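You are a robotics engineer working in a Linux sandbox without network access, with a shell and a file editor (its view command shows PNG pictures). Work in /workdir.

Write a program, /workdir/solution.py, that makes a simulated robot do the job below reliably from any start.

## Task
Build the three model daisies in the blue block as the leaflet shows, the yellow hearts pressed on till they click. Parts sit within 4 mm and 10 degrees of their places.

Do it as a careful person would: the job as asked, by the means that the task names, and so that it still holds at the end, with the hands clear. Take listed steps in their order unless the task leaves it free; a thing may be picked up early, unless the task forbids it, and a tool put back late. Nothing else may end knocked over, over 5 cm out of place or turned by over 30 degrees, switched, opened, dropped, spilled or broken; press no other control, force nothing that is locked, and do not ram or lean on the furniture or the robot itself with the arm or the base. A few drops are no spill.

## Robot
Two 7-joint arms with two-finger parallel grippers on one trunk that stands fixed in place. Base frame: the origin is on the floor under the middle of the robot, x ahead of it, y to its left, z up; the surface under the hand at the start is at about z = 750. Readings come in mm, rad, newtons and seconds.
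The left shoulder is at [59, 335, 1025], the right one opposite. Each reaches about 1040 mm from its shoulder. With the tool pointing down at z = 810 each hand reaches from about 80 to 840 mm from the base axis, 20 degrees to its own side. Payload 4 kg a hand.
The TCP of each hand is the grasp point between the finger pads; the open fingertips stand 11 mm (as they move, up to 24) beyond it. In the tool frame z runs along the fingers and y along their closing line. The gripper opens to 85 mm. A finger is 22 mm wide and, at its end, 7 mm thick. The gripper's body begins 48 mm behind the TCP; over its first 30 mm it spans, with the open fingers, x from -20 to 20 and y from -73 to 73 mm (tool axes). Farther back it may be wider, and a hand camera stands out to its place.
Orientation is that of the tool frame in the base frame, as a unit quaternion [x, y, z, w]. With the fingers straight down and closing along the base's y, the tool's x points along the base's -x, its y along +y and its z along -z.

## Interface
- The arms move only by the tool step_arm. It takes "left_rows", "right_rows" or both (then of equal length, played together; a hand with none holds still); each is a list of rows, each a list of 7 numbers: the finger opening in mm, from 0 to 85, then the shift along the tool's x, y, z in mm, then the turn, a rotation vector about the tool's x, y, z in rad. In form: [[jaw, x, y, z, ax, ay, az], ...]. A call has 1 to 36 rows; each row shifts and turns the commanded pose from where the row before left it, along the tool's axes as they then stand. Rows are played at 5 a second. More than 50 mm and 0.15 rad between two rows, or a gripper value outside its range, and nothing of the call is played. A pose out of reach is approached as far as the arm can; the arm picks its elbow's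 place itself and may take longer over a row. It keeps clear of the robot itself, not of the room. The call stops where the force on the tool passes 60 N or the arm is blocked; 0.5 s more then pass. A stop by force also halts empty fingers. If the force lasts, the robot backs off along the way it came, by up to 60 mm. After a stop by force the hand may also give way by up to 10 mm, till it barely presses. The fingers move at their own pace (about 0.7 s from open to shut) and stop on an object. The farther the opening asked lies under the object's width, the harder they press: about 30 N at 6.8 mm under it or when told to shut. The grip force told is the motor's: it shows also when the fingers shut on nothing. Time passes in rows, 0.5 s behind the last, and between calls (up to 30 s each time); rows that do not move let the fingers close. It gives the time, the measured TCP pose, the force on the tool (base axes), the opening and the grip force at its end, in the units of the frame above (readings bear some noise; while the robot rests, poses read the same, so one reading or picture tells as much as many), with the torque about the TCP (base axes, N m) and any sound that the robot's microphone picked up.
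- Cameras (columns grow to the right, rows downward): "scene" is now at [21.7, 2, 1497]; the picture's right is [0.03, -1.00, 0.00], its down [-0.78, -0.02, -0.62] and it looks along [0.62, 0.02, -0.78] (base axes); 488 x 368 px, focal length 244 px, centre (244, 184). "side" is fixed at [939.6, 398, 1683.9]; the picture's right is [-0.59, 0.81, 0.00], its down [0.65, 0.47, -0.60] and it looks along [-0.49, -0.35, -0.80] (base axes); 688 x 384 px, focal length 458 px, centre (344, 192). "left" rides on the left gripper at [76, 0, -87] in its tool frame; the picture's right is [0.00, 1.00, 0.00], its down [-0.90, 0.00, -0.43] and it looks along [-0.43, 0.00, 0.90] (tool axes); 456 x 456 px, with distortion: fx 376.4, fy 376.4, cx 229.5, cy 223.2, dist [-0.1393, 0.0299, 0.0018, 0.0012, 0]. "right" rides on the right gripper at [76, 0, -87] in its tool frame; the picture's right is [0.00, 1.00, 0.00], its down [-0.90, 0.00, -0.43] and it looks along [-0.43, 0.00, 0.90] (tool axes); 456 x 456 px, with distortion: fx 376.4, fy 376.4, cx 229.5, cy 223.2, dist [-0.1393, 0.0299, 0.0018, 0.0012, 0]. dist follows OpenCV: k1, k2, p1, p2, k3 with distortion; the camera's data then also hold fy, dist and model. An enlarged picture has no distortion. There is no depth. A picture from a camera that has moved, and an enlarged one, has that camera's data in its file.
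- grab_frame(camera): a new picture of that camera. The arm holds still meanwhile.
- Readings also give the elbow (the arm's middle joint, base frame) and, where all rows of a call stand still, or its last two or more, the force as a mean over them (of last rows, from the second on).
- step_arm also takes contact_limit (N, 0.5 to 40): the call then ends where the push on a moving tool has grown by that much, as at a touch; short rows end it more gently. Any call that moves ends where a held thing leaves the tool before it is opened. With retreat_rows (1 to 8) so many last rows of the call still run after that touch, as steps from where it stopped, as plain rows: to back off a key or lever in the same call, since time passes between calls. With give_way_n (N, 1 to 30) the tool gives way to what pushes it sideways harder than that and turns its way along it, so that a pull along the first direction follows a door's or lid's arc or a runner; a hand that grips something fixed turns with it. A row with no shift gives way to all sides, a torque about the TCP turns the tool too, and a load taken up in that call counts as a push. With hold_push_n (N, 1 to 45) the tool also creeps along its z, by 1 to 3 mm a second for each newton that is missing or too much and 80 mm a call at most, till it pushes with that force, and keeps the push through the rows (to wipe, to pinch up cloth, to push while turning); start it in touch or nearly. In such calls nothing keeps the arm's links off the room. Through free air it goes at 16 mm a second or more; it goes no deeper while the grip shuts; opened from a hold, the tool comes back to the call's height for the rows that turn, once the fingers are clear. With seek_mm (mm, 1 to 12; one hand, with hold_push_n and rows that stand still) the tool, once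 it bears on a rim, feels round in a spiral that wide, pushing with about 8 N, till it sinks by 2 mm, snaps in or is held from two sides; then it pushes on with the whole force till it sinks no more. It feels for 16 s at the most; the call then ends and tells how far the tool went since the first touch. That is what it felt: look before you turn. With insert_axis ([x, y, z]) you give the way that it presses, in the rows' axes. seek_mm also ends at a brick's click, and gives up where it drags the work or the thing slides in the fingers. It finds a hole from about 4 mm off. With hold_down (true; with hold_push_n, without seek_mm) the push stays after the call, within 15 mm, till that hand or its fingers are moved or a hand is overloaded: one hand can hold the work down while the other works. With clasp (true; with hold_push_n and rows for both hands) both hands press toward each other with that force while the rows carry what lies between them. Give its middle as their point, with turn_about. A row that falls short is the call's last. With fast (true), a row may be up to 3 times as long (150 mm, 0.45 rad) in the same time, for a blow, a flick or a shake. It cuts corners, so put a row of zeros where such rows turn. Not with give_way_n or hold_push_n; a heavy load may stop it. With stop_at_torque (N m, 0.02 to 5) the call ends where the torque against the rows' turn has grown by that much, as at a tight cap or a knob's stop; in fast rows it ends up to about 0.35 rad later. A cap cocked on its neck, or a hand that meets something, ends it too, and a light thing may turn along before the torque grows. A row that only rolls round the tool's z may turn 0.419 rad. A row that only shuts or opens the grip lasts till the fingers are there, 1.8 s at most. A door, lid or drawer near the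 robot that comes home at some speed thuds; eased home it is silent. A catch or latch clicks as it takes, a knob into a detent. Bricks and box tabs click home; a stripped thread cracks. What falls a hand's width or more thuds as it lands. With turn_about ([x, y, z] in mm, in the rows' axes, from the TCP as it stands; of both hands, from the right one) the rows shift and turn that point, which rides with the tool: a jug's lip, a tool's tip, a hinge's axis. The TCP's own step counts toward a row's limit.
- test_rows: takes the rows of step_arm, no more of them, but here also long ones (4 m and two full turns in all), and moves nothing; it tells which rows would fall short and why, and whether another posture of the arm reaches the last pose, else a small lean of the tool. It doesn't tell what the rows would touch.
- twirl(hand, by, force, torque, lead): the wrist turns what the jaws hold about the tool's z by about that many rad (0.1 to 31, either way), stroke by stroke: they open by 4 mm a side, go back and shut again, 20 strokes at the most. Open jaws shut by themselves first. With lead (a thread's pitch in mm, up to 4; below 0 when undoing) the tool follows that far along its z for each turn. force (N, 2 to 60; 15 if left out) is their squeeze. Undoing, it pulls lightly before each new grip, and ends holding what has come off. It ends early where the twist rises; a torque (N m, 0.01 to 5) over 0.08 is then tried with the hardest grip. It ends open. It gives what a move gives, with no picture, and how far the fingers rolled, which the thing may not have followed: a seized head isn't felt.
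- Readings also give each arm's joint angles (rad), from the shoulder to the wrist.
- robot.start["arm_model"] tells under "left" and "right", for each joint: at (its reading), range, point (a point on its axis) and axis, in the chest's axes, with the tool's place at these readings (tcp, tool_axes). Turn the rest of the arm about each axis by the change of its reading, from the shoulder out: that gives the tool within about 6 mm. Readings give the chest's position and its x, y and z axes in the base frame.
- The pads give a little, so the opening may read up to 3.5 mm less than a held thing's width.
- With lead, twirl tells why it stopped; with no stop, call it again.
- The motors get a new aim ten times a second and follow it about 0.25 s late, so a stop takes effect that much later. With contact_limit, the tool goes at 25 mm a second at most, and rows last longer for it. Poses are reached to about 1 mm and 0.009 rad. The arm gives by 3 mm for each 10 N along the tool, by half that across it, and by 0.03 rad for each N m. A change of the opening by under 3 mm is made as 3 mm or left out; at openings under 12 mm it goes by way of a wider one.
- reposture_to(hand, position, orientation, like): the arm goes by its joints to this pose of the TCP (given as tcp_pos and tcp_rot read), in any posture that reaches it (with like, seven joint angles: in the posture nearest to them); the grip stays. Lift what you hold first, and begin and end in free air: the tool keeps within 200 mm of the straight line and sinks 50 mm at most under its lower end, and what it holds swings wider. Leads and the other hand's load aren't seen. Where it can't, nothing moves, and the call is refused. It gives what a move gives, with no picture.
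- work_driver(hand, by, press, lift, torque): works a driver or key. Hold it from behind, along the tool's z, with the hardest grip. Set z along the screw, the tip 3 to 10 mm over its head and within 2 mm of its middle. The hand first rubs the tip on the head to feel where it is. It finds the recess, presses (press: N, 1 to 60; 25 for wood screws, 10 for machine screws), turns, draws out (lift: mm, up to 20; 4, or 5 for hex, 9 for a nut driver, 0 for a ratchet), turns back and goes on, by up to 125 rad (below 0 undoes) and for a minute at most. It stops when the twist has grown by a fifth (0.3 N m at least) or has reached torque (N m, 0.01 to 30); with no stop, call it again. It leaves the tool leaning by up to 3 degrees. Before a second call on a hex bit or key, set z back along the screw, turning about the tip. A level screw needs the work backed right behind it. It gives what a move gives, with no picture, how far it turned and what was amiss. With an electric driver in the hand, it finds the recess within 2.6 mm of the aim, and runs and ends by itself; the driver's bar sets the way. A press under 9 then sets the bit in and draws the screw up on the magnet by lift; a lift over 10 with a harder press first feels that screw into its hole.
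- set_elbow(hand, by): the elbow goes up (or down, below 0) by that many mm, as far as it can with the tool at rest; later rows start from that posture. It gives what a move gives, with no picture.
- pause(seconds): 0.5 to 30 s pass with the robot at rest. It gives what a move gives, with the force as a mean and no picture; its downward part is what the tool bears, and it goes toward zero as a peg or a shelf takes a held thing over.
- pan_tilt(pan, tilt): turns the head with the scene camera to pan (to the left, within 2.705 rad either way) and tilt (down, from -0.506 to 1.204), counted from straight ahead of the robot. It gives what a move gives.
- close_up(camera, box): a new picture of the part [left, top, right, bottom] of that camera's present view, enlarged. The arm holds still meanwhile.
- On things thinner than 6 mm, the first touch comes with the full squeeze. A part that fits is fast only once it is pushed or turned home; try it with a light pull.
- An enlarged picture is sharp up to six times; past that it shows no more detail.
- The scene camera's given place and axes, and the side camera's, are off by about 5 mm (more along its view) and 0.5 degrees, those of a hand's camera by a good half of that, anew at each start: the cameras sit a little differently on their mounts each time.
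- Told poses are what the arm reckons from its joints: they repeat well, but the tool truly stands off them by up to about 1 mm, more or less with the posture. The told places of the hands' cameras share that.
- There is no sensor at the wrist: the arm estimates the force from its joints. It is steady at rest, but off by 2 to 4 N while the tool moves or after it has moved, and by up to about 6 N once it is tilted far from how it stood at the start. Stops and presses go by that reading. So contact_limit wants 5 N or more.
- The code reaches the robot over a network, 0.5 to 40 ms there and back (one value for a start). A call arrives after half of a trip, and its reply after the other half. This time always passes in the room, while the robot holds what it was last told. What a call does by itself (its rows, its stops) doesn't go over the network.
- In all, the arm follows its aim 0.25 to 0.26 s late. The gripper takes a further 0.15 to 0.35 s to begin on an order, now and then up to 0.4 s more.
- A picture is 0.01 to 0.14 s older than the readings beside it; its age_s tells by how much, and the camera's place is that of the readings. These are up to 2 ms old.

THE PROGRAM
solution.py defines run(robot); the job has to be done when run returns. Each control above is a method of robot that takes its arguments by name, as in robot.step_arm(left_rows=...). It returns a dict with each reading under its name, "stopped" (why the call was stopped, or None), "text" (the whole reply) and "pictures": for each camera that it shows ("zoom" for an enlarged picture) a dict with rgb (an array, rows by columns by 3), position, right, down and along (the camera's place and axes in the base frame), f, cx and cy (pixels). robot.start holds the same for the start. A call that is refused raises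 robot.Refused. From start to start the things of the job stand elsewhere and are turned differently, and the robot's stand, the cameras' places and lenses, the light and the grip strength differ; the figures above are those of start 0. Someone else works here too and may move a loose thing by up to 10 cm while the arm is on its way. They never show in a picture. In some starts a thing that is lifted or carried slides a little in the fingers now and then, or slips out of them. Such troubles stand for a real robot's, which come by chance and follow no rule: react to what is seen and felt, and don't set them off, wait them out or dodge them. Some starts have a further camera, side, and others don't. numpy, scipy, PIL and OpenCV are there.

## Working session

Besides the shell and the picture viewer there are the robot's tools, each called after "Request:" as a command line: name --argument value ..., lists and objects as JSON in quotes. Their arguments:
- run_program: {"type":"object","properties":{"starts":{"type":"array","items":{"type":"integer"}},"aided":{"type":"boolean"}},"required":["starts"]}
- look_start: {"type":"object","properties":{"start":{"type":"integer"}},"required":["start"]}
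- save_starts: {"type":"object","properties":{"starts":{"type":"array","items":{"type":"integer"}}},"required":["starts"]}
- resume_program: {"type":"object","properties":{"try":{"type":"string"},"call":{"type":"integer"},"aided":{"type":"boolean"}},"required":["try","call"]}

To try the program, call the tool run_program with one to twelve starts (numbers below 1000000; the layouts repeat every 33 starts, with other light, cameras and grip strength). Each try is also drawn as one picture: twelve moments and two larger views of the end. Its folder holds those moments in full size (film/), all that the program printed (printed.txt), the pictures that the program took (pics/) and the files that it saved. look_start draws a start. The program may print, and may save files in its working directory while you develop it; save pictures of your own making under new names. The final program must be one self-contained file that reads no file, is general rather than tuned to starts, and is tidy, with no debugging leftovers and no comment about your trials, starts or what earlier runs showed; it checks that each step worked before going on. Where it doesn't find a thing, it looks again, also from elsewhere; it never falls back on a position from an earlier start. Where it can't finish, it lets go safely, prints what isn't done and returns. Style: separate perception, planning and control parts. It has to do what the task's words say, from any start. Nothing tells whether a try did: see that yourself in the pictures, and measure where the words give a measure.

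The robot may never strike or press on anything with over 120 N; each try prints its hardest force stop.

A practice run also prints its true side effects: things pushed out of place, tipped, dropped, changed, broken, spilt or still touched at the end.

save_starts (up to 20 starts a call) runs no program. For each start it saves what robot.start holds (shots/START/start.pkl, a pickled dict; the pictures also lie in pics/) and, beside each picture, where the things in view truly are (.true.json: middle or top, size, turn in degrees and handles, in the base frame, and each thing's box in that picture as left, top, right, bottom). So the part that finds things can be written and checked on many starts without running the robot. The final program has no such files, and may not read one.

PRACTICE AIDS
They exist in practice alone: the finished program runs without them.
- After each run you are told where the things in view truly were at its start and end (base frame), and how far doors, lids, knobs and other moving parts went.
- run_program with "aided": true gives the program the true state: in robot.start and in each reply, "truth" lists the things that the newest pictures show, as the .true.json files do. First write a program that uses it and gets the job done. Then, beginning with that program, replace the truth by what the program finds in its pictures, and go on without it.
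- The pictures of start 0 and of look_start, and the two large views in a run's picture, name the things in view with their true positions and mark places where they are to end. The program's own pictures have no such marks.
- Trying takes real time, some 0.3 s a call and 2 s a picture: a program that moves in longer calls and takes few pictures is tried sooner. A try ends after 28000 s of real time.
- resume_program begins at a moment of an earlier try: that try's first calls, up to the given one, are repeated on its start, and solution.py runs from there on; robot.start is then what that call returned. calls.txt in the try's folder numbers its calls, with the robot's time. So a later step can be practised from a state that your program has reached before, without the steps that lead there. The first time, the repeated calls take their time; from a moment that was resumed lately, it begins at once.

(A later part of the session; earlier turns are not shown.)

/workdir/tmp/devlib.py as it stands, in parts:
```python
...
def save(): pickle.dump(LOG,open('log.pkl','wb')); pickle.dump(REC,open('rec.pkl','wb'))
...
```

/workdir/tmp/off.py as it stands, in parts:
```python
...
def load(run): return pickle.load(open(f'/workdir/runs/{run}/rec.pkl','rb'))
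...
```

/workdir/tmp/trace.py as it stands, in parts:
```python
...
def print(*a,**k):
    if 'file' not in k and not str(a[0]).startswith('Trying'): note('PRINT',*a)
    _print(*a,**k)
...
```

Request:
run_program --starts '[27,28,29,30,31,32]'

```text
start 27: the program ran to its end; ended at 1280 s after 636 calls; force stops 0; side effects: none; picture: runs/037_start27/film.png
truly, at the start (base frame, mm): stoneware flower block middle [595.0, 20.0, 779.0], turned -90.0 degrees; short daisy stem middle [404.0, -13.0, 778.0], turned 0.0 degrees; daisy leaf pair middle [493.0, 326.0, 769.0], turned 40.0 degrees; daisy calyx middle [379.0, 382.0, 755.0], turned 130.0 degrees; daisy petal ring middle [388.0, -191.0, 768.0], turned -34.0 degrees; tall daisy stem middle [494.0, 22.0, 778.0], turned 0.0 degrees; daisy leaf pair middle [559.0, 164.0, 769.0], turned 172.0 degrees; daisy calyx middle [397.0, 241.0, 768.0], turned 81.0 degrees; daisy petal ring middle [510.0, -165.0, 768.0], turned -90.0 degrees; medium daisy stem middle [449.0, 4.0, 778.0], turned 0.0 degrees; daisy leaf pair middle [571.0, 339.0, 769.0], turned 44.0 degrees; daisy calyx middle [374.0, 128.0, 768.0], turned 124.0 degrees; daisy petal ring middle [638.0, -245.0, 768.0], turned 86.0 degrees; daisy heart middle [498.0, -370.0, 760.0], turned -146.0 degrees; daisy heart middle [393.0, -329.0, 770.0], turned -150.0 degrees; daisy heart middle [454.0, -276.0, 770.0], turned -164.0 degrees
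truly, at the end (base frame, mm): stoneware flower block middle [595.0, 20.0, 779.0], turned -90.0 degrees; short daisy stem middle [595.0, 100.0, 839.0], turned 44.0 degrees; daisy leaf pair middle [596.0, -60.0, 870.0], turned 90.0 degrees; daisy calyx middle [594.0, 100.0, 889.0], turned 52.0 degrees; daisy petal ring middle [595.0, -60.0, 935.0], turned 104.0 degrees; tall daisy stem middle [595.0, 20.0, 874.0], turned -139.0 degrees; daisy leaf pair middle [595.0, 19.0, 905.0], turned 91.0 degrees; daisy calyx middle [595.0, -60.0, 924.0], turned 168.0 degrees; daisy petal ring middle [594.0, 100.0, 900.0], turned 151.0 degrees; medium daisy stem middle [595.0, -60.0, 856.0], turned -67.0 degrees; daisy leaf pair middle [595.0, 100.0, 835.0], turned 90.0 degrees; daisy calyx middle [595.0, 19.0, 959.0], turned 110.0 degrees; daisy petal ring middle [595.0, 20.0, 970.0], turned -154.0 degrees; daisy heart middle [595.0, 20.0, 976.0], turned -9.0 degrees; daisy heart middle [595.0, -60.0, 941.0], turned 38.0 degrees; daisy heart middle [595.0, 100.0, 906.0], turned -91.0 degrees
All three daisies are built.

start 28: the program ran to its end; ended at 1207 s after 602 calls; force stops 0; side effects: none; picture: runs/037_start28/film.png
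truly, at the start (base frame, mm): stoneware flower block middle [545.0, -30.0, 779.0], turned -90.0 degrees; short daisy stem middle [354.0, -64.0, 778.0], turned 0.0 degrees; daisy leaf pair middle [517.0, 331.0, 765.0], turned -90.0 degrees; daisy calyx middle [460.0, 225.0, 768.0], turned 114.0 degrees; daisy petal ring middle [450.0, -198.0, 768.0], turned 170.0 degrees; tall daisy stem middle [444.0, -28.0, 778.0], turned 0.0 degrees; daisy leaf pair middle [441.0, 343.0, 762.0], turned 138.0 degrees; daisy calyx middle [338.0, 182.0, 768.0], turned -179.0 degrees; daisy petal ring middle [456.0, -315.0, 768.0], turned -75.0 degrees; medium daisy stem middle [399.0, -46.0, 778.0], turned 0.0 degrees; daisy leaf pair middle [603.0, 219.0, 769.0], turned 167.0 degrees; daisy calyx middle [602.0, 310.0, 768.0], turned 71.0 degrees; daisy petal ring middle [596.0, -330.0, 768.0], turned 145.0 degrees; daisy heart middle [516.0, -408.0, 758.0], turned 179.0 degrees; daisy heart middle [390.0, -362.0, 770.0], turned 108.0 degrees; daisy heart middle [331.0, -224.0, 770.0], turned 80.0 degrees
truly, at the end (base frame, mm): stoneware flower block middle [545.0, -30.0, 779.0], turned -90.0 degrees; short daisy stem middle [545.0, 50.0, 839.0], turned 30.0 degrees; daisy leaf pair middle [545.0, 50.0, 835.0], turned 90.0 degrees; daisy calyx middle [545.0, -110.0, 924.0], turned -140.0 degrees; daisy petal ring middle [545.0, -110.0, 935.0], turned 144.0 degrees; tall daisy stem middle [545.0, -30.0, 874.0], turned 15.0 degrees; daisy leaf pair middle [545.0, -29.0, 905.0], turned 90.0 degrees; daisy calyx middle [545.0, -29.0, 959.0], turned 44.0 degrees; daisy petal ring middle [545.0, -29.0, 970.0], turned 30.0 degrees; medium daisy stem middle [545.0, -110.0, 856.0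], turned 15.0 degrees; daisy leaf pair middle [545.0, -110.0, 870.0], turned 90.0 degrees; daisy calyx middle [545.0, 50.0, 889.0], turned 21.0 degrees; daisy petal ring middle [545.0, 50.0, 900.0], turned -147.0 degrees; daisy heart middle [545.0, -29.0, 976.0], turned 37.0 degrees; daisy heart middle [545.0, 50.0, 906.0], turned 132.0 degrees; daisy heart middle [545.0, -110.0, 941.0], turned -3.0 degrees
All three daisies are built.

start 29: the program ran to its end; ended at 1115 s after 557 calls; force stops 0; side effects: none; picture: runs/037_start29/film.png
truly, at the start (base frame, mm): stoneware flower block middle [645.0, 20.0, 779.0], turned -90.0 degrees; short daisy stem middle [454.0, -13.0, 778.0], turned 0.0 degrees; daisy leaf pair middle [597.0, 337.0, 769.0], turned -121.0 degrees; daisy calyx middle [616.0, 170.0, 768.0], turned -9.0 degrees; daisy petal ring middle [450.0, -342.0, 765.0], turned -84.0 degrees; tall daisy stem middle [544.0, 22.0, 778.0], turned 0.0 degrees; daisy leaf pair middle [667.0, 277.0, 769.0], turned -132.0 degrees; daisy calyx middle [666.0, 367.0, 768.0], turned -79.0 degrees; daisy petal ring middle [615.0, -299.0, 768.0], turned 146.0 degrees; medium daisy stem middle [499.0, 4.0, 778.0], turned 0.0 degrees; daisy leaf pair middle [522.0, 186.0, 769.0], turned -98.0 degrees; daisy calyx middle [444.0, 185.0, 768.0], turned 6.0 degrees; daisy petal ring middle [711.0, -274.0, 768.0], turned -6.0 degrees; daisy heart middle [625.0, -176.0, 770.0], turned -72.0 degrees; daisy heart middle [496.0, -219.0, 770.0], turned -156.0 degrees; daisy heart middle [427.0, -261.0, 770.0], turned 180.0 degrees
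truly, at the end (base frame, mm): stoneware flower block middle [645.0, 20.0, 779.0], turned -90.0 degrees; short daisy stem middle [645.0, 101.0, 839.0], turned 30.0 degrees; daisy leaf pair middle [646.0, -60.0, 870.0], turned -90.0 degrees; daisy calyx middle [645.0, -60.0, 924.0], turned 87.0 degrees; daisy petal ring middle [645.0, 21.0, 970.0], turned -149.0 degrees; tall daisy stem middle [645.0, 20.0, 874.0], turned 56.0 degrees; daisy leaf pair middle [645.0, 20.0, 905.0], turned -90.0 degrees; daisy calyx middle [645.0, 100.0, 889.0], turned -140.0 degrees; daisy petal ring middle [645.0, 101.0, 900.0], turned -142.0 degrees; medium daisy stem middle [645.0, -60.0, 856.0], turned -45.0 degrees; daisy leaf pair middle [645.0, 100.0, 835.0], turned -90.0 degrees; daisy calyx middle [645.0, 21.0, 959.0], turned -90.0 degrees; daisy petal ring middle [645.0, -60.0, 935.0], turned 46.0 degrees; daisy heart middle [645.0, 101.0, 906.0], turned -148.0 degrees; daisy heart middle [645.0, -60.0, 941.0], turned -8.0 degrees; daisy heart middle [645.0, 20.0, 976.0], turned -73.0 degrees
All three daisies are built.

start 30: the program ran to its end; ended at 1302 s after 680 calls; force stops 0; side effects: none; picture: runs/037_start30/film.png
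truly, at the start (base frame, mm): stoneware flower block middle [595.0, -80.0, 779.0], turned -90.0 degrees; short daisy stem middle [404.0, -113.0, 778.0], turned 0.0 degrees; daisy leaf pair middle [551.0, 296.0, 762.0], turned 131.0 degrees; daisy calyx middle [375.0, 213.0, 768.0], turned -60.0 degrees; daisy petal ring middle [544.0, -441.0, 765.0], turned 116.0 degrees; tall daisy stem middle [494.0, -78.0, 778.0], turned 0.0 degrees; daisy leaf pair middle [412.0, 49.0, 769.0], turned 175.0 degrees; daisy calyx middle [678.0, 183.0, 768.0], turned -53.0 degrees; daisy petal ring middle [510.0, -265.0, 768.0], turned -90.0 degrees; medium daisy stem middle [449.0, -96.0, 778.0], turned 0.0 degrees; daisy leaf pair middle [614.0, 105.0, 769.0], turned 154.0 degrees; daisy calyx middle [414.0, 221.0, 768.0], turned 0.0 degrees; daisy petal ring middle [649.0, -388.0, 768.0], turned -123.0 degrees; daisy heart middle [439.0, -274.0, 770.0], turned -13.0 degrees; daisy heart middle [366.0, -370.0, 770.0], turned -29.0 degrees; daisy heart middle [546.0, -330.0, 770.0], turned -67.0 degrees
truly, at the end (base frame, mm): stoneware flower block middle [595.0, -80.0, 779.0], turned -90.0 degrees; short daisy stem middle [595.0, 0.0, 839.0], turned -59.0 degrees; daisy leaf pair middle [595.0, 0.0, 835.0], turned -89.0 degrees; daisy calyx middle [595.0, -80.0, 959.0], turned 156.0 degrees; daisy petal ring middle [595.0, -80.0, 970.0], turned -160.0 degrees; tall daisy stem middle [595.0, -80.0, 874.0], turned 33.0 degrees; daisy leaf pair middle [595.0, -80.0, 905.0], turned -90.0 degrees; daisy calyx middle [595.0, 0.0, 889.0], turned -68.0 degrees; daisy petal ring middle [595.0, -160.0, 935.0], turned 25.0 degrees; medium daisy stem middle [595.0, -159.0, 856.0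], turned -53.0 degrees; daisy leaf pair middle [595.0, -160.0, 870.0], turned -89.0 degrees; daisy calyx middle [595.0, -160.0, 924.0], turned 179.0 degrees; daisy petal ring middle [595.0, 0.0, 900.0], turned -67.0 degrees; daisy heart middle [595.0, -160.0, 941.0], turned -32.0 degrees; daisy heart middle [595.0, -80.0, 976.0], turned 34.0 degrees; daisy heart middle [595.0, 0.0, 906.0], turned -107.0 degrees
Trying again: the left hand stopped in row 5 (left hand): the held thing left the tool; the commanded pose is now the measured one
All three daisies are built.

start 31: the program ran to its end; ended at 1097 s after 582 calls; force stops 0; side effects: none; picture: runs/037_start31/film.png
truly, at the start (base frame, mm): stoneware flower block middle [495.0, 70.0, 779.0], turned -90.0 degrees; short daisy stem middle [304.0, 37.0, 778.0], turned 0.0 degrees; daisy leaf pair middle [360.0, 381.0, 769.0], turned 163.0 degrees; daisy calyx middle [366.0, 338.0, 768.0], turned 115.0 degrees; daisy petal ring middle [288.0, -110.0, 768.0], turned -1.0 degrees; tall daisy stem middle [394.0, 72.0, 778.0], turned 0.0 degrees; daisy leaf pair middle [404.0, 441.0, 757.0], turned -178.0 degrees; daisy calyx middle [363.0, 291.0, 768.0], turned -2.0 degrees; daisy petal ring middle [462.0, -274.0, 768.0], turned 169.0 degrees; medium daisy stem middle [349.0, 54.0, 778.0], turned 0.0 degrees; daisy leaf pair middle [550.0, 352.0, 769.0], turned 103.0 degrees; daisy calyx middle [512.0, 228.0, 768.0], turned 44.0 degrees; daisy petal ring middle [572.0, -219.0, 768.0], turned 118.0 degrees; daisy heart middle [361.0, -200.0, 770.0], turned -168.0 degrees; daisy heart middle [374.0, -97.0, 770.0], turned 37.0 degrees; daisy heart middle [410.0, -190.0, 770.0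], turned -84.0 degrees
truly, at the end (base frame, mm): stoneware flower block middle [495.0, 70.0, 779.0], turned -90.0 degrees; short daisy stem middle [495.0, 151.0, 839.0], turned 104.0 degrees; daisy leaf pair middle [496.0, 70.0, 905.0], turned 90.0 degrees; daisy calyx middle [495.0, -10.0, 924.0], turned 7.0 degrees; daisy petal ring middle [495.0, 70.0, 970.0], turned 134.0 degrees; tall daisy stem middle [495.0, 70.0, 874.0], turned 30.0 degrees; daisy leaf pair middle [494.0, -10.0, 870.0], turned -91.0 degrees; daisy calyx middle [495.0, 70.0, 959.0], turned -120.0 degrees; daisy petal ring middle [495.0, 151.0, 900.0], turned -129.0 degrees; medium daisy stem middle [495.0, -10.0, 856.0], turned 60.0 degrees; daisy leaf pair middle [495.0, 151.0, 835.0], turned 89.0 degrees; daisy calyx middle [495.0, 150.0, 889.0], turned 8.0 degrees; daisy petal ring middle [495.0, -10.0, 935.0], turned 121.0 degrees; daisy heart middle [495.0, -10.0, 941.0], turned 115.0 degrees; daisy heart middle [495.0, 70.0, 976.0], turned -25.0 degrees; daisy heart middle [495.0, 151.0, 906.0], turned -44.0 degrees
All three daisies are built.

start 32: the program ran to its end; ended at 1115 s after 586 calls; force stops 0; side effects: none; picture: runs/037_start32/film.png
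truly, at the start (base frame, mm): stoneware flower block middle [445.0, 120.0, 779.0], turned -90.0 degrees; short daisy stem middle [254.0, 87.0, 778.0], turned 0.0 degrees; daisy leaf pair middle [329.0, 496.0, 757.0], turned 157.0 degrees; daisy calyx middle [474.0, 447.0, 768.0], turned -113.0 degrees; daisy petal ring middle [224.0, -199.0, 768.0], turned 110.0 degrees; tall daisy stem middle [344.0, 122.0, 778.0], turned 0.0 degrees; daisy leaf pair middle [315.0, 348.0, 769.0], turned 180.0 degrees; daisy calyx middle [248.0, 442.0, 768.0], turned -146.0 degrees; daisy petal ring middle [256.0, -72.0, 768.0], turned 154.0 degrees; medium daisy stem middle [299.0, 104.0, 778.0], turned 0.0 degrees; daisy leaf pair middle [294.0, 413.0, 769.0], turned -78.0 degrees; daisy calyx middle [258.0, 238.0, 768.0], turned 25.0 degrees; daisy petal ring middle [442.0, -90.0, 768.0], turned -108.0 degrees; daisy heart middle [376.0, 166.0, 770.0], turned 6.0 degrees; daisy heart middle [323.0, -144.0, 770.0], turned 20.0 degrees; daisy heart middle [397.0, -184.0, 770.0], turned 119.0 degrees
truly, at the end (base frame, mm): stoneware flower block middle [445.0, 120.0, 779.0], turned -90.0 degrees; short daisy stem middle [445.0, 200.0, 839.0], turned -30.0 degrees; daisy leaf pair middle [445.0, 120.0, 905.0], turned -90.0 degrees; daisy calyx middle [445.0, 40.0, 924.0], turned 179.0 degrees; daisy petal ring middle [445.0, 120.0, 970.0], turned -100.0 degrees; tall daisy stem middle [445.0, 120.0, 874.0], turned -91.0 degrees; daisy leaf pair middle [445.0, 200.0, 835.0], turned -90.0 degrees; daisy calyx middle [445.0, 200.0, 889.0], turned 102.0 degrees; daisy petal ring middle [445.0, 40.0, 935.0], turned 3.0 degrees; medium daisy stem middle [445.0, 40.0, 856.0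], turned 90.0 degrees; daisy leaf pair middle [445.0, 40.0, 870.0], turned -91.0 degrees; daisy calyx middle [445.0, 120.0, 959.0], turned -119.0 degrees; daisy petal ring middle [445.0, 200.0, 900.0], turned 122.0 degrees; daisy heart middle [445.0, 40.0, 941.0], turned 68.0 degrees; daisy heart middle [445.0, 120.0, 976.0], turned -55.0 degrees; daisy heart middle [445.0, 200.0, 906.0], turned 143.0 degrees
Trying again: the calyx isn't where it was
All three daisies are built.
```

View /workdir/runs/037_start30/film.png

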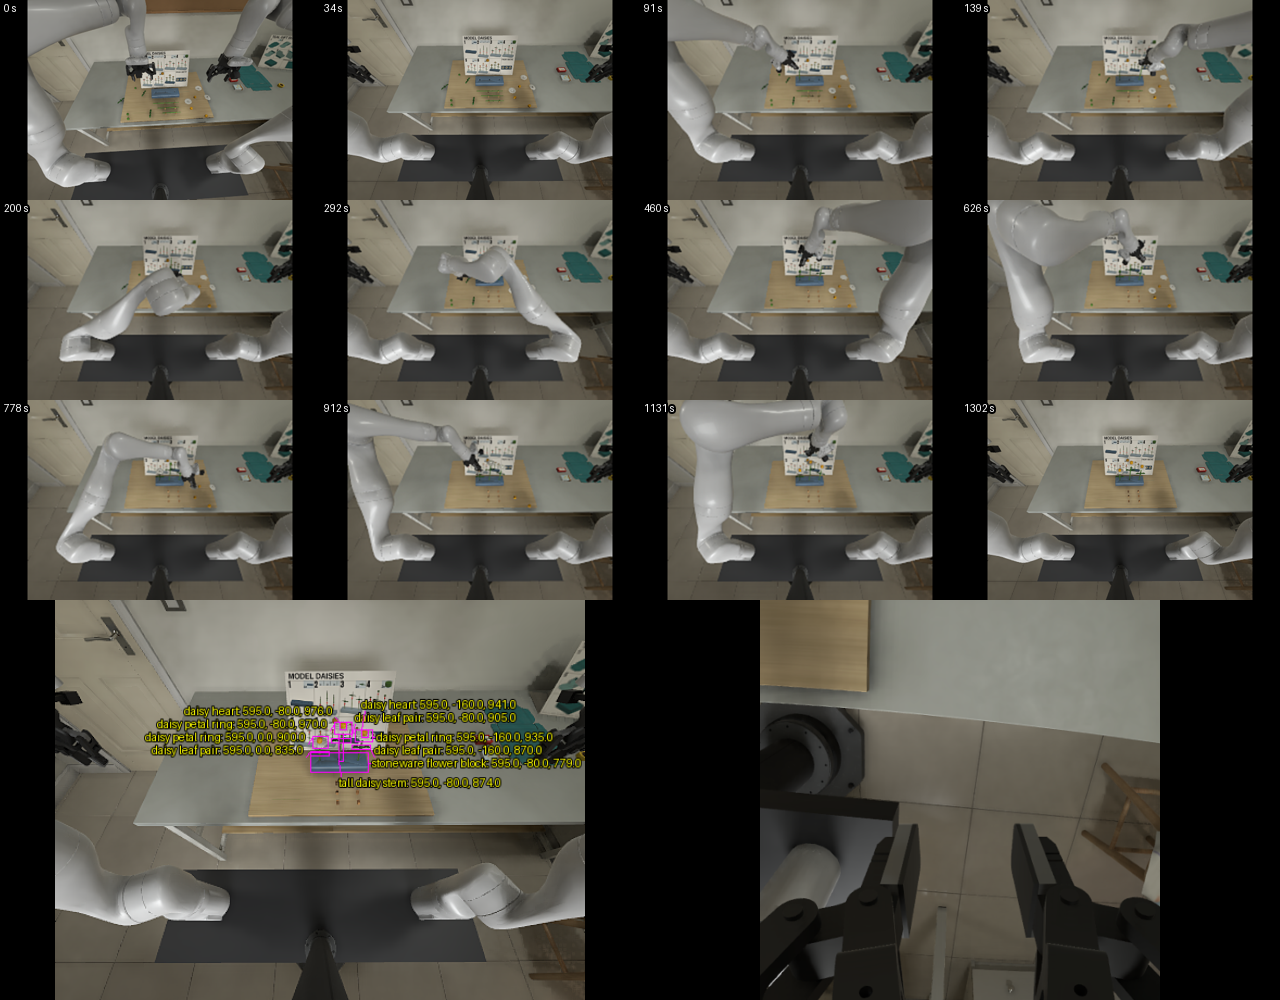

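```bash
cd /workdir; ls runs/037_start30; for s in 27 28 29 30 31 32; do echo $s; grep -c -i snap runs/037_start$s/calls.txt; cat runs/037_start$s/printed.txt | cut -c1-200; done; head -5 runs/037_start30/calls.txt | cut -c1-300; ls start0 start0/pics
```

```text
calls.txt
film
film.png
pics
printed.txt
solution.py
27
0
All three daisies are built.
28
0
All three daisies are built.
29
0
All three daisies are built.
30
0
Trying again: the left hand stopped in row 5 (left hand): the held thing left the tool; the commanded pose is now the measured one
All three daisies are built.
31
0
All three daisies are built.
32
0
Trying again: the calyx isn't where it was
All three daisies are built.
1 1.3 s step_arm
2 2.7 s step_arm
3 4.0 s step_arm
4 9.7 s step_arm
5 12.0 s step_arm
start0:
pics

start0/pics:
000_left.json
000_left.png
000_right.json
000_right.png
000_scene.json
000_scene.png
000_side.json
000_side.png
```

Request:
run_program --starts '[55,34,68,106,140,77,111,147,116]'

```text
start 55: the program ran to its end; ended at 1071 s after 563 calls; force stops 0; side effects: none; picture: runs/038_start55/film.png
truly, at the start (base frame, mm): stoneware flower block middle [495.0, 20.0, 779.0], turned -90.0 degrees; short daisy stem middle [304.0, -14.0, 778.0], turned 0.0 degrees; daisy leaf pair middle [390.0, 387.0, 763.0], turned -46.0 degrees; daisy calyx middle [314.0, 117.0, 768.0], turned -108.0 degrees; daisy petal ring middle [347.0, -334.0, 767.0], turned 35.0 degrees; tall daisy stem middle [394.0, 22.0, 778.0], turned 0.0 degrees; daisy leaf pair middle [263.0, 184.0, 769.0], turned 97.0 degrees; daisy calyx middle [323.0, 294.0, 768.0], turned -91.0 degrees; daisy petal ring middle [385.0, -151.0, 768.0], turned -117.0 degrees; medium daisy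 stem middle [349.0, 4.0, 778.0], turned 0.0 degrees; daisy leaf pair middle [502.0, 304.0, 769.0], turned -152.0 degrees; daisy calyx middle [278.0, 313.0, 768.0], turned 101.0 degrees; daisy petal ring middle [573.0, -251.0, 768.0], turned 157.0 degrees; daisy heart middle [296.0, -212.0, 770.0], turned -35.0 degrees; daisy heart middle [308.0, -128.0, 770.0], turned 32.0 degrees; daisy heart middle [431.0, -300.0, 770.0], turned -55.0 degrees
truly, at the end (base frame, mm): stoneware flower block middle [495.0, 20.0, 779.0], turned -90.0 degrees; short daisy stem middle [495.0, 100.0, 839.0], turned 90.0 degrees; daisy leaf pair middle [495.0, 100.0, 835.0], turned 91.0 degrees; daisy calyx middle [496.0, 19.0, 959.0], turned 98.0 degrees; daisy petal ring middle [496.0, 19.0, 970.0], turned -172.0 degrees; tall daisy stem middle [495.0, 20.0, 874.0], turned 30.0 degrees; daisy leaf pair middle [495.0, -60.0, 870.0], turned -90.0 degrees; daisy calyx middle [496.0, 100.0, 889.0], turned 152.0 degrees; daisy petal ring middle [495.0, -60.0, 935.0], turned -179.0 degrees; medium daisy stem middle [495.0, -60.0, 856.0], turned 60.0 degrees; daisy leaf pair middle [495.0, 19.0, 905.0], turned -90.0 degrees; daisy calyx middle [495.0, -60.0, 924.0], turned -26.0 degrees; daisy petal ring middle [496.0, 100.0, 900.0], turned 0.0 degrees; daisy heart middle [495.0, -60.0, 941.0], turned -141.0 degrees; daisy heart middle [495.0, 19.0, 976.0], turned 110.0 degrees; daisy heart middle [495.0, 100.0, 906.0], turned -32.0 degrees
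Trying again: the calyx isn't where it was
All three daisies are built.

start 34: the program ran to its end; ended at 1218 s after 613 calls; force stops 0; side effects: none; picture: runs/038_start34/film.png
truly, at the start (base frame, mm): stoneware flower block middle [645.0, 20.0, 779.0], turned -90.0 degrees; short daisy stem middle [454.0, -13.0, 778.0], turned 0.0 degrees; daisy leaf pair middle [531.0, 324.0, 769.0], turned 176.0 degrees; daisy calyx middle [574.0, 173.0, 768.0], turned 57.0 degrees; daisy petal ring middle [445.0, -185.0, 768.0], turned 66.0 degrees; tall daisy stem middle [544.0, 22.0, 778.0], turned 0.0 degrees; daisy leaf pair middle [477.0, 143.0, 769.0], turned 83.0 degrees; daisy calyx middle [591.0, 233.0, 768.0], turned -64.0 degrees; daisy petal ring middle [560.0, -165.0, 768.0], turned -90.0 degrees; medium daisy stem middle [499.0, 4.0, 778.0], turned 0.0 degrees; daisy leaf pair middle [649.0, 354.0, 769.0], turned -170.0 degrees; daisy calyx middle [656.0, 236.0, 768.0], turned 77.0 degrees; daisy petal ring middle [726.0, -242.0, 768.0], turned 171.0 degrees; daisy heart middle [575.0, -279.0, 770.0], turned -128.0 degrees; daisy heart middle [429.0, -304.0, 770.0], turned -120.0 degrees; daisy heart middle [478.0, -304.0, 770.0], turned -87.0 degrees
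truly, at the end (base frame, mm): stoneware flower block middle [645.0, 20.0, 779.0], turned -90.0 degrees; short daisy stem middle [645.0, 100.0, 839.0], turned 31.0 degrees; daisy leaf pair middle [645.0, -60.0, 870.0], turned -90.0 degrees; daisy calyx middle [645.0, 20.0, 959.0], turned 67.0 degrees; daisy petal ring middle [645.0, 20.0, 970.0], turned -129.0 degrees; tall daisy stem middle [645.0, 20.0, 874.0], turned 30.0 degrees; daisy leaf pair middle [645.0, 100.0, 835.0], turned 91.0 degrees; daisy calyx middle [645.0, -60.0, 924.0], turned 36.0 degrees; daisy petal ring middle [645.0, -60.0, 935.0], turned -169.0 degrees; medium daisy stem middle [645.0, -60.0, 856.0], turned -46.0 degrees; daisy leaf pair middle [645.0, 20.0, 905.0], turned 90.0 degrees; daisy calyx middle [645.0, 100.0, 889.0], turned 18.0 degrees; daisy petal ring middle [645.0, 101.0, 900.0], turned 97.0 degrees; daisy heart middle [645.0, 100.0, 906.0], turned 179.0 degrees; daisy heart middle [645.0, -60.0, 941.0], turned 65.0 degrees; daisy heart middle [645.0, 20.0, 976.0], turned -99.0 degrees
All three daisies are built.

start 68: the program ran to its end; ended at 1190 s after 590 calls; force stops 0; side effects: none; picture: runs/038_start68/film.png
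truly, at the start (base frame, mm): stoneware flower block middle [452.0, -87.0, 779.0], turned 88.0 degrees; short daisy stem middle [254.0, -63.0, 778.0], turned 0.0 degrees; daisy leaf pair middle [457.0, 173.0, 769.0], turned -11.0 degrees; daisy calyx middle [351.0, 150.0, 768.0], turned 70.0 degrees; daisy petal ring middle [269.0, -379.0, 768.0], turned -90.0 degrees; tall daisy stem middle [344.0, -28.0, 778.0], turned 0.0 degrees; daisy leaf pair middle [226.0, 212.0, 769.0], turned -81.0 degrees; daisy calyx middle [310.0, 103.0, 768.0], turned 43.0 degrees; daisy petal ring middle [214.0, -251.0, 768.0], turned 164.0 degrees; medium daisy stem middle [299.0, -46.0, 778.0], turned 0.0 degrees; daisy leaf pair middle [436.0, 296.0, 769.0], turned 140.0 degrees; daisy calyx middle [262.0, 72.0, 768.0], turned 163.0 degrees; daisy petal ring middle [473.0, -299.0, 768.0], turned 9.0 degrees; daisy heart middle [331.0, -316.0, 770.0], turned -11.0 degrees; daisy heart middle [192.0, -361.0, 758.0], turned 107.0 degrees; daisy heart middle [298.0, -249.0, 770.0], turned -157.0 degrees
truly, at the end (base frame, mm): stoneware flower block middle [454.0, -86.0, 779.0], turned 89.0 degrees; short daisy stem middle [455.0, -6.0, 839.0], turned 29.0 degrees; daisy leaf pair middle [452.0, -166.0, 870.0], turned 88.0 degrees; daisy calyx middle [455.0, -6.0, 889.0], turned -72.0 degrees; daisy petal ring middle [455.0, -87.0, 970.0], turned 50.0 degrees; tall daisy stem middle [454.0, -86.0, 874.0], turned 12.0 degrees; daisy leaf pair middle [454.0, -87.0, 905.0], turned -92.0 degrees; daisy calyx middle [452.0, -166.0, 924.0], turned -143.0 degrees; daisy petal ring middle [455.0, -6.0, 900.0], turned -59.0 degrees; medium daisy stem middle [452.0, -166.0, 856.0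], turned 54.0 degrees; daisy leaf pair middle [456.0, -6.0, 835.0], turned -92.0 degrees; daisy calyx middle [454.0, -87.0, 959.0], turned -35.0 degrees; daisy petal ring middle [452.0, -165.0, 935.0], turned 6.0 degrees; daisy heart middle [455.0, -6.0, 906.0], turned 20.0 degrees; daisy heart middle [454.0, -87.0, 976.0], turned -143.0 degrees; daisy heart middle [452.0, -166.0, 941.0], turned 111.0 degrees
All three daisies are built.

start 106: the program ran to its end; ended at 1264 s after 680 calls; force stops 0; side effects: none; picture: runs/038_start106/film.png
truly, at the start (base frame, mm): stoneware flower block middle [485.0, 59.0, 779.0], turned -80.0 degrees; short daisy stem middle [304.0, -13.0, 778.0], turned 0.0 degrees; daisy leaf pair middle [340.0, 151.0, 769.0], turned -133.0 degrees; daisy calyx middle [322.0, 443.0, 755.0], turned -17.0 degrees; daisy petal ring middle [266.0, -153.0, 768.0], turned 139.0 degrees; tall daisy stem middle [394.0, 22.0, 778.0], turned 0.0 degrees; daisy leaf pair middle [424.0, 404.0, 762.0], turned 74.0 degrees; daisy calyx middle [300.0, 264.0, 768.0], turned -90.0 degrees; daisy petal ring middle [263.0, -283.0, 768.0], turned -180.0 degrees; medium daisy stem middle [349.0, 4.0, 778.0], turned 0.0 degrees; daisy leaf pair middle [512.0, 232.0, 769.0], turned 119.0 degrees; daisy calyx middle [519.0, 356.0, 768.0], turned -55.0 degrees; daisy petal ring middle [562.0, -295.0, 768.0], turned 52.0 degrees; daisy heart middle [432.0, -126.0, 770.0], turned -42.0 degrees; daisy heart middle [359.0, -236.0, 770.0], turned 47.0 degrees; daisy heart middle [457.0, -192.0, 770.0], turned -85.0 degrees
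truly, at the end (base frame, mm): stoneware flower block middle [485.0, 59.0, 779.0], turned -80.0 degrees; short daisy stem middle [471.0, 138.0, 839.0], turned 101.0 degrees; daisy leaf pair middle [485.0, 60.0, 905.0], turned -80.0 degrees; daisy petal ring middle [471.0, 138.0, 900.0], turned -53.0 degrees; tall daisy stem middle [485.0, 59.0, 874.0], turned 39.0 degrees; daisy leaf pair middle [498.0, -20.0, 870.0], turned 100.0 degrees; daisy calyx middle [485.0, 60.0, 959.0], turned 158.0 degrees; daisy petal ring middle [499.0, -20.0, 935.0], turned -23.0 degrees; medium daisy stem middle [498.0, -20.0, 856.0], turned 67.0 degrees; daisy leaf pair middle [471.0, 138.0, 835.0], turned -80.0 degrees; daisy calyx middle [499.0, -20.0, 924.0], turned -2.0 degrees; daisy petal ring middle [484.0, 60.0, 970.0], turned 134.0 degrees; daisy heart middle [485.0, 59.0, 976.0], turned -99.0 degrees; daisy heart middle [499.0, -20.0, 941.0], turned -133.0 degrees; daisy heart middle [471.0, 138.0, 906.0], turned 179.0 degrees; daisy card set middle [540.0, -657.0, 759.0], turned -93.0 degrees
Trying again: the right hand stopped in row 3 (right hand): the held thing left the tool; the commanded pose is now the measured one
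All three daisies are built.

start 140: the program ran to its end; ended at 1069 s after 564 calls; force stops 0; side effects: none; picture: runs/038_start140/film.png
truly, at the start (base frame, mm): stoneware flower block middle [495.0, 20.0, 779.0], turned -90.0 degrees; short daisy stem middle [304.0, -13.0, 778.0], turned 0.0 degrees; daisy leaf pair middle [263.0, 248.0, 769.0], turned -146.0 degrees; daisy calyx middle [549.0, 339.0, 768.0], turned 91.0 degrees; daisy petal ring middle [292.0, -143.0, 768.0], turned -26.0 degrees; tall daisy stem middle [394.0, 22.0, 778.0], turned 0.0 degrees; daisy leaf pair middle [420.0, 346.0, 769.0], turned -33.0 degrees; daisy calyx middle [447.0, 205.0, 768.0], turned 38.0 degrees; daisy petal ring middle [410.0, -165.0, 768.0], turned -90.0 degrees; medium daisy stem middle [349.0, 4.0, 778.0], turned 0.0 degrees; daisy leaf pair middle [523.0, 275.0, 769.0], turned 84.0 degrees; daisy calyx middle [341.0, 138.0, 768.0], turned 156.0 degrees; daisy petal ring middle [519.0, -184.0, 768.0], turned 26.0 degrees; daisy heart middle [360.0, -312.0, 770.0], turned -20.0 degrees; daisy heart middle [466.0, -273.0, 770.0], turned -123.0 degrees; daisy heart middle [435.0, -316.0, 770.0], turned -4.0 degrees
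truly, at the end (base frame, mm): stoneware flower block middle [495.0, 20.0, 779.0], turned -90.0 degrees; short daisy stem middle [495.0, 100.0, 839.0], turned 45.0 degrees; daisy leaf pair middle [495.0, 20.0, 905.0], turned -91.0 degrees; daisy calyx middle [495.0, 100.0, 889.0], turned 48.0 degrees; daisy petal ring middle [495.0, 20.0, 970.0], turned 113.0 degrees; tall daisy stem middle [495.0, 20.0, 874.0], turned 46.0 degrees; daisy leaf pair middle [495.0, 100.0, 835.0], turned 90.0 degrees; daisy calyx middle [495.0, -59.0, 924.0], turned 167.0 degrees; daisy petal ring middle [495.0, -59.0, 935.0], turned 146.0 degrees; medium daisy stem middle [495.0, -60.0, 856.0], turned 60.0 degrees; daisy leaf pair middle [495.0, -60.0, 870.0], turned 90.0 degrees; daisy calyx middle [495.0, 20.0, 959.0], turned -1.0 degrees; daisy petal ring middle [495.0, 100.0, 900.0], turned -124.0 degrees; daisy heart middle [495.0, 20.0, 976.0], turned 15.0 degrees; daisy heart middle [495.0, -60.0, 941.0], turned -158.0 degrees; daisy heart middle [495.0, 100.0, 906.0], turned 28.0 degrees
Trying again: the heart isn't where it was
All three daisies are built.

start 77: the program ran to its end; ended at 1125 s after 581 calls; force stops 0; side effects: none; picture: runs/038_start77/film.png
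truly, at the start (base frame, mm): stoneware flower block middle [488.0, 107.0, 779.0], turned 79.0 degrees; short daisy stem middle [304.0, 86.0, 778.0], turned 0.0 degrees; daisy leaf pair middle [329.0, 313.0, 769.0], turned -73.0 degrees; daisy calyx middle [603.0, 484.0, 755.0], turned -53.0 degrees; daisy petal ring middle [263.0, -48.0, 768.0], turned 85.0 degrees; tall daisy stem middle [394.0, 122.0, 778.0], turned 0.0 degrees; daisy leaf pair middle [351.0, 430.0, 769.0], turned -64.0 degrees; daisy calyx middle [521.0, 285.0, 768.0], turned 5.0 degrees; daisy petal ring middle [394.0, -209.0, 768.0], turned 89.0 degrees; medium daisy stem middle [349.0, 104.0, 778.0], turned 0.0 degrees; daisy leaf pair middle [273.0, 434.0, 769.0], turned -22.0 degrees; daisy calyx middle [284.0, 296.0, 768.0], turned 149.0 degrees; daisy petal ring middle [491.0, -243.0, 765.0], turned -15.0 degrees; daisy heart middle [257.0, -175.0, 770.0], turned -5.0 degrees; daisy heart middle [365.0, -151.0, 770.0], turned -11.0 degrees; daisy heart middle [424.0, -110.0, 770.0], turned -10.0 degrees
truly, at the end (base frame, mm): stoneware flower block middle [488.0, 107.0, 779.0], turned 79.0 degrees; short daisy stem middle [503.0, 185.0, 839.0], turned 110.0 degrees; daisy leaf pair middle [488.0, 107.0, 905.0], turned -101.0 degrees; daisy calyx middle [503.0, 185.0, 889.0], turned -158.0 degrees; daisy petal ring middle [503.0, 185.0, 900.0], turned -147.0 degrees; tall daisy stem middle [488.0, 107.0, 874.0], turned -8.0 degrees; daisy leaf pair middle [474.0, 29.0, 870.0], turned -100.0 degrees; daisy calyx middle [473.0, 29.0, 924.0], turned 83.0 degrees; daisy petal ring middle [473.0, 29.0, 935.0], turned -139.0 degrees; medium daisy stem middle [473.0, 28.0, 856.0],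 turned 62.0 degrees; daisy leaf pair middle [503.0, 185.0, 835.0], turned 79.0 degrees; daisy calyx middle [488.0, 106.0, 959.0], turned 11.0 degrees; daisy petal ring middle [488.0, 107.0, 970.0], turned 59.0 degrees; daisy heart middle [488.0, 106.0, 976.0], turned 77.0 degrees; daisy heart middle [473.0, 28.0, 941.0], turned -66.0 degrees; daisy heart middle [503.0, 185.0, 906.0], turned 67.0 degrees
All three daisies are built.

start 111: the program ran to its end; ended at 1395 s after 712 calls; force stops 0; side effects: none; picture: runs/038_start111/film.png
truly, at the start (base frame, mm): stoneware flower block middle [445.0, 20.0, 779.0], turned -90.0 degrees; short daisy stem middle [254.0, -13.0, 778.0], turned 0.0 degrees; daisy leaf pair middle [259.0, 141.0, 769.0], turned 50.0 degrees; daisy calyx middle [451.0, 166.0, 768.0], turned 45.0 degrees; daisy petal ring middle [306.0, -332.0, 768.0], turned 153.0 degrees; tall daisy stem middle [344.0, 22.0, 778.0], turned 0.0 degrees; daisy leaf pair middle [287.0, 225.0, 769.0], turned -96.0 degrees; daisy calyx middle [383.0, 266.0, 768.0], turned 35.0 degrees; daisy petal ring middle [215.0, -292.0, 768.0], turned 12.0 degrees; medium daisy stem middle [299.0, 4.0, 778.0], turned 0.0 degrees; daisy leaf pair middle [328.0, 208.0, 769.0], turned 83.0 degrees; daisy calyx middle [229.0, 203.0, 768.0], turned -58.0 degrees; daisy petal ring middle [455.0, -165.0, 768.0], turned -90.0 degrees; daisy heart middle [295.0, -195.0, 770.0], turned -134.0 degrees; daisy heart middle [215.0, -165.0, 770.0], turned 90.0 degrees; daisy heart middle [252.0, -111.0, 770.0], turned 167.0 degrees
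truly, at the end (base frame, mm): stoneware flower block middle [445.0, 20.0, 779.0], turned -90.0 degrees; short daisy stem middle [445.0, 101.0, 839.0], turned -32.0 degrees; daisy leaf pair middle [445.0, 20.0, 905.0], turned -91.0 degrees; daisy calyx middle [445.0, 100.0, 889.0], turned 6.0 degrees; daisy petal ring middle [445.0, 21.0, 970.0], turned -107.0 degrees; tall daisy stem middle [445.0, 20.0, 874.0], turned 80.0 degrees; daisy leaf pair middle [445.0, -60.0, 870.0], turned -91.0 degrees; daisy calyx middle [445.0, -59.0, 924.0], turned -71.0 degrees; daisy petal ring middle [445.0, -60.0, 935.0], turned 159.0 degrees; medium daisy stem middle [445.0, -60.0, 856.0], turned 59.0 degrees; daisy leaf pair middle [445.0, 100.0, 835.0], turned -90.0 degrees; daisy calyx middle [445.0, 21.0, 959.0], turned -153.0 degrees; daisy petal ring middle [444.0, 100.0, 900.0], turned 110.0 degrees; daisy heart middle [445.0, 100.0, 906.0], turned -68.0 degrees; daisy heart middle [445.0, -60.0, 941.0], turned -75.0 degrees; daisy heart middle [445.0, 20.0, 976.0], turned -70.0 degrees
Trying again: the petal ring has shifted in the fingers
All three daisies are built.

start 147: the program ran to its end; ended at 1154 s after 585 calls; force stops 0; side effects: none; picture: runs/038_start147/film.png
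truly, at the start (base frame, mm): stoneware flower block middle [595.0, 20.0, 779.0], turned -90.0 degrees; short daisy stem middle [404.0, -14.0, 778.0], turned 0.0 degrees; daisy leaf pair middle [386.0, 383.0, 764.0], turned -55.0 degrees; daisy calyx middle [420.0, 111.0, 768.0], turned 170.0 degrees; daisy petal ring middle [397.0, -339.0, 766.0], turned 80.0 degrees; tall daisy stem middle [494.0, 22.0, 778.0], turned 0.0 degrees; daisy leaf pair middle [372.0, 273.0, 769.0], turned -75.0 degrees; daisy calyx middle [375.0, 126.0, 768.0], turned -63.0 degrees; daisy petal ring middle [501.0, -338.0, 766.0], turned 111.0 degrees; medium daisy stem middle [449.0, 4.0, 778.0], turned 0.0 degrees; daisy leaf pair middle [595.0, 400.0, 757.0], turned -154.0 degrees; daisy calyx middle [604.0, 281.0, 768.0], turned -139.0 degrees; daisy petal ring middle [659.0, -294.0, 768.0], turned -92.0 degrees; daisy heart middle [510.0, -123.0, 770.0], turned -159.0 degrees; daisy heart middle [365.0, -112.0, 770.0], turned -57.0 degrees; daisy heart middle [476.0, -219.0, 770.0], turned 6.0 degrees
truly, at the end (base frame, mm): stoneware flower block middle [595.0, 20.0, 779.0], turned -90.0 degrees; short daisy stem middle [595.0, 100.0, 839.0], turned 46.0 degrees; daisy leaf pair middle [595.0, 19.0, 905.0], turned -86.0 degrees; daisy calyx middle [595.0, 20.0, 959.0], turned 128.0 degrees; daisy petal ring middle [594.0, -60.0, 935.0], turned -10.0 degrees; tall daisy stem middle [595.0, 20.0, 874.0], turned 103.0 degrees; daisy leaf pair middle [595.0, -60.0, 870.0], turned -87.0 degrees; daisy calyx middle [595.0, -60.0, 924.0], turned 99.0 degrees; daisy petal ring middle [595.0, 20.0, 970.0], turned 90.0 degrees; medium daisy stem middle [595.0, -60.0, 856.0], turned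 63.0 degrees; daisy leaf pair middle [594.0, 100.0, 835.0], turned -88.0 degrees; daisy calyx middle [594.0, 100.0, 889.0], turned -164.0 degrees; daisy petal ring middle [595.0, 99.0, 900.0], turned -40.0 degrees; daisy heart middle [595.0, -60.0, 941.0], turned -179.0 degrees; daisy heart middle [595.0, 20.0, 976.0], turned 126.0 degrees; daisy heart middle [595.0, 100.0, 906.0], turned -54.0 degrees
All three daisies are built.

start 116: the program ran to its end; ended at 1267 s after 621 calls; force stops 0; side effects: none; picture: runs/038_start116/film.png
truly, at the start (base frame, mm): stoneware flower block middle [600.0, 101.0, 779.0], turned 93.0 degrees; short daisy stem middle [404.0, 86.0, 778.0], turned 0.0 degrees; daisy leaf pair middle [509.0, 406.0, 769.0], turned -128.0 degrees; daisy calyx middle [376.0, 210.0, 768.0], turned -4.0 degrees; daisy petal ring middle [387.0, -90.0, 768.0], turned 58.0 degrees; tall daisy stem middle [494.0, 122.0, 778.0], turned 0.0 degrees; daisy leaf pair middle [529.0, 482.0, 757.0], turned 170.0 degrees; daisy calyx middle [364.0, 388.0, 768.0], turned -6.0 degrees; daisy petal ring middle [491.0, -228.0, 768.0], turned 74.0 degrees; medium daisy stem middle [449.0, 104.0, 778.0], turned 0.0 degrees; daisy leaf pair middle [414.0, 307.0, 769.0], turned 73.0 degrees; daisy calyx middle [637.0, 455.0, 768.0], turned -164.0 degrees; daisy petal ring middle [679.0, -140.0, 768.0], turned 73.0 degrees; daisy heart middle [343.0, 22.0, 758.0], turned -154.0 degrees; daisy heart middle [472.0, -9.0, 770.0], turned -177.0 degrees; daisy heart middle [343.0, -20.0, 758.0], turned 165.0 degrees
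truly, at the end (base frame, mm): stoneware flower block middle [600.0, 101.0, 779.0], turned 93.0 degrees; short daisy stem middle [595.0, 181.0, 839.0], turned 48.0 degrees; daisy leaf pair middle [604.0, 21.0, 870.0], turned -86.0 degrees; daisy calyx middle [600.0, 101.0, 959.0], turned -135.0 degrees; daisy petal ring middle [595.0, 181.0, 900.0], turned -79.0 degrees; tall daisy stem middle [600.0, 101.0, 874.0], turned 17.0 degrees; daisy leaf pair middle [600.0, 101.0, 905.0], turned -86.0 degrees; daisy calyx middle [604.0, 21.0, 924.0], turned -103.0 degrees; daisy petal ring middle [600.0, 101.0, 970.0], turned 180.0 degrees; medium daisy stem middle [604.0, 21.0, 856.0], turned 19.0 degrees; daisy leaf pair middle [595.0, 181.0, 835.0], turned 93.0 degrees; daisy calyx middle [595.0, 181.0, 889.0], turned 120.0 degrees; daisy petal ring middle [604.0, 21.0, 935.0], turned 74.0 degrees; daisy heart middle [604.0, 21.0, 941.0], turned 86.0 degrees; daisy heart middle [595.0, 181.0, 906.0], turned 81.0 degrees; daisy heart middle [600.0, 101.0, 976.0], turned 42.0 degrees
Trying again: there is no way to take the heart
All three daisies are built.
```

View /workdir/runs/038_start106/film.png

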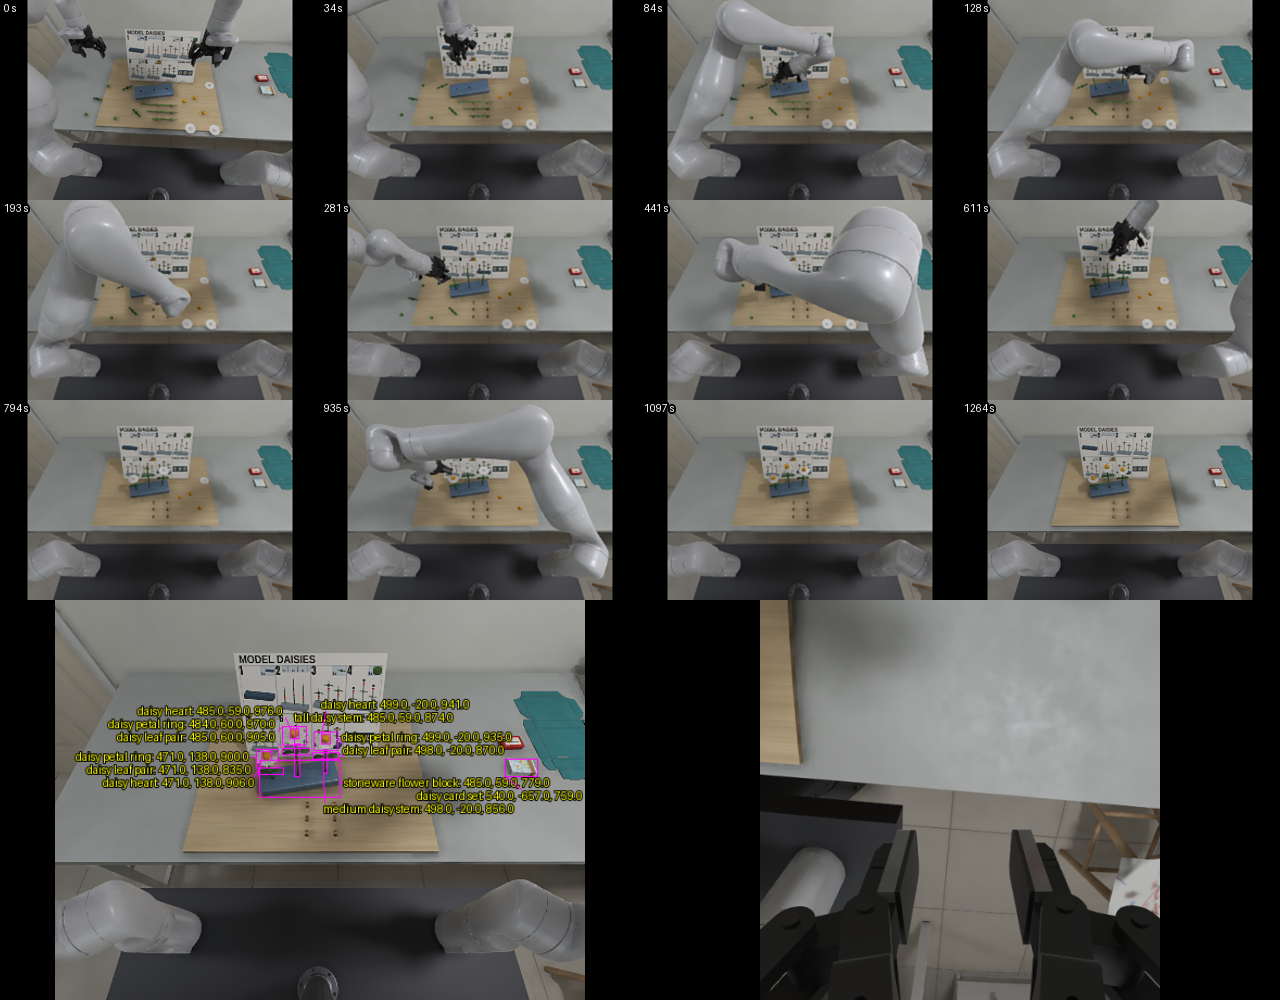

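```bash
cd /workdir; ls runs/038_start106/pics | grep png | tail -30; ls runs/038_start106/pics | wc -l; ls runs/038_start106/film; cat tmp/tr.sh
```

```text
658_zoom.png
660_zoom.png
662_zoom.png
664_zoom.png
667_zoom.png
670_zoom.png
672_zoom.png
674_zoom.png
677_zoom.png
679_zoom.png
682_zoom.png
684_zoom.png
686_zoom.png
688_zoom.png
690_zoom.png
692_zoom.png
694_zoom.png
696_zoom.png
699_zoom.png
701_zoom.png
703_zoom.png
705_zoom.png
707_zoom.png
710_zoom.png
720_zoom.png
723_zoom.png
725_zoom.png
728_zoom.png
730_zoom.png
733_zoom.png
420
00_0s.png
01_34s.png
02_84s.png
03_128s.png
04_193s.png
05_281s.png
06_441s.png
07_611s.png
08_794s.png
09_935s.png
10_1097s.png
11_1264s.png
#!/bin/bash
# tr.sh RUN [from] [to]: compact trace
sed 's/  */ /g; s/\[ /[/g; s/ \]/]/g; s/locate_//; s/ttilt /t/' /workdir/runs/$1/trace.txt | grep -v "spotted\|mount\|calibrate\|_inspect\|-> True" | awk -v a=${2:-0} -v b=${3:-99999} '$1>=a && $1<=b' | cut -c1-130
```

```bash
cd /workdir && ls runs/038_start106/pics | tail -4; cat runs/038_start106/pics/733_zoom.json | head -40; python3 - <<'E'
import glob,json,numpy as np
from PIL import Image, ImageDraw
fs=sorted(glob.glob('runs/038_start106/pics/*.json'))
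print(json.load(open(fs[-1])).keys())
E
```

```text
730_zoom.json
730_zoom.png
733_zoom.json
733_zoom.png
{"position": [413.9, -192.0, 1029.6], "right": [-0.9052, 0.4251, 0.0023], "down": [0.2075, 0.4372, 0.8751], "along": [0.371, 0.7926, -0.484], "f": 2115.1, "cx": 219.9, "cy": 1020.0, "age_s": 0.125}dict_keys(['position', 'right', 'down', 'along', 'f', 'cx', 'cy', 'age_s'])
```

```bash
cd /workdir && python3 - <<'E'
import glob,json,numpy as np,re
from PIL import Image, ImageDraw
fs=sorted(glob.glob('runs/038_start106/pics/*_zoom.json'))
P=np.array([471,138,889.])
out=[]
for f in fs:
    d=json.load(open(f)); im=Image.open(f[:-5]+'.png')
    r=P-np.array(d['position']); z=r@d['along']
    if z<=0: continue
    u=d['cx']+d['f']*(r@d['right'])/z; v=d['cy']+d['f']*(r@d['down'])/z
    if 20<u<im.width-20 and 20<v<im.height-20 and d['f']/z>3:
        el=np.degrees(np.arcsin(-r[2]/np.linalg.norm(r)))
        out.append((f,u,v,el,d['f']/z))
print(len(out))
sel=out[-24:]
W=Image.new('RGB',(6*230,4*230))
for i,(f,u,v,el,s) in enumerate(sel):
    im=Image.open(f[:-5]+'.png').convert('RGB'); h=s*45
    c=im.crop((int(u-h),int(v-h),int(u+h),int(v+h))).resize((230,230))
    ImageDraw.Draw(c).text((3,3),f"{f.split('/')[-1][:3]} el {el:.0f}",fill=(255,0,0))
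    W.paste(c,((i%6)*230,(i//6)*230))
W.save('tmp/c106.png')
E
```

```text
36
```

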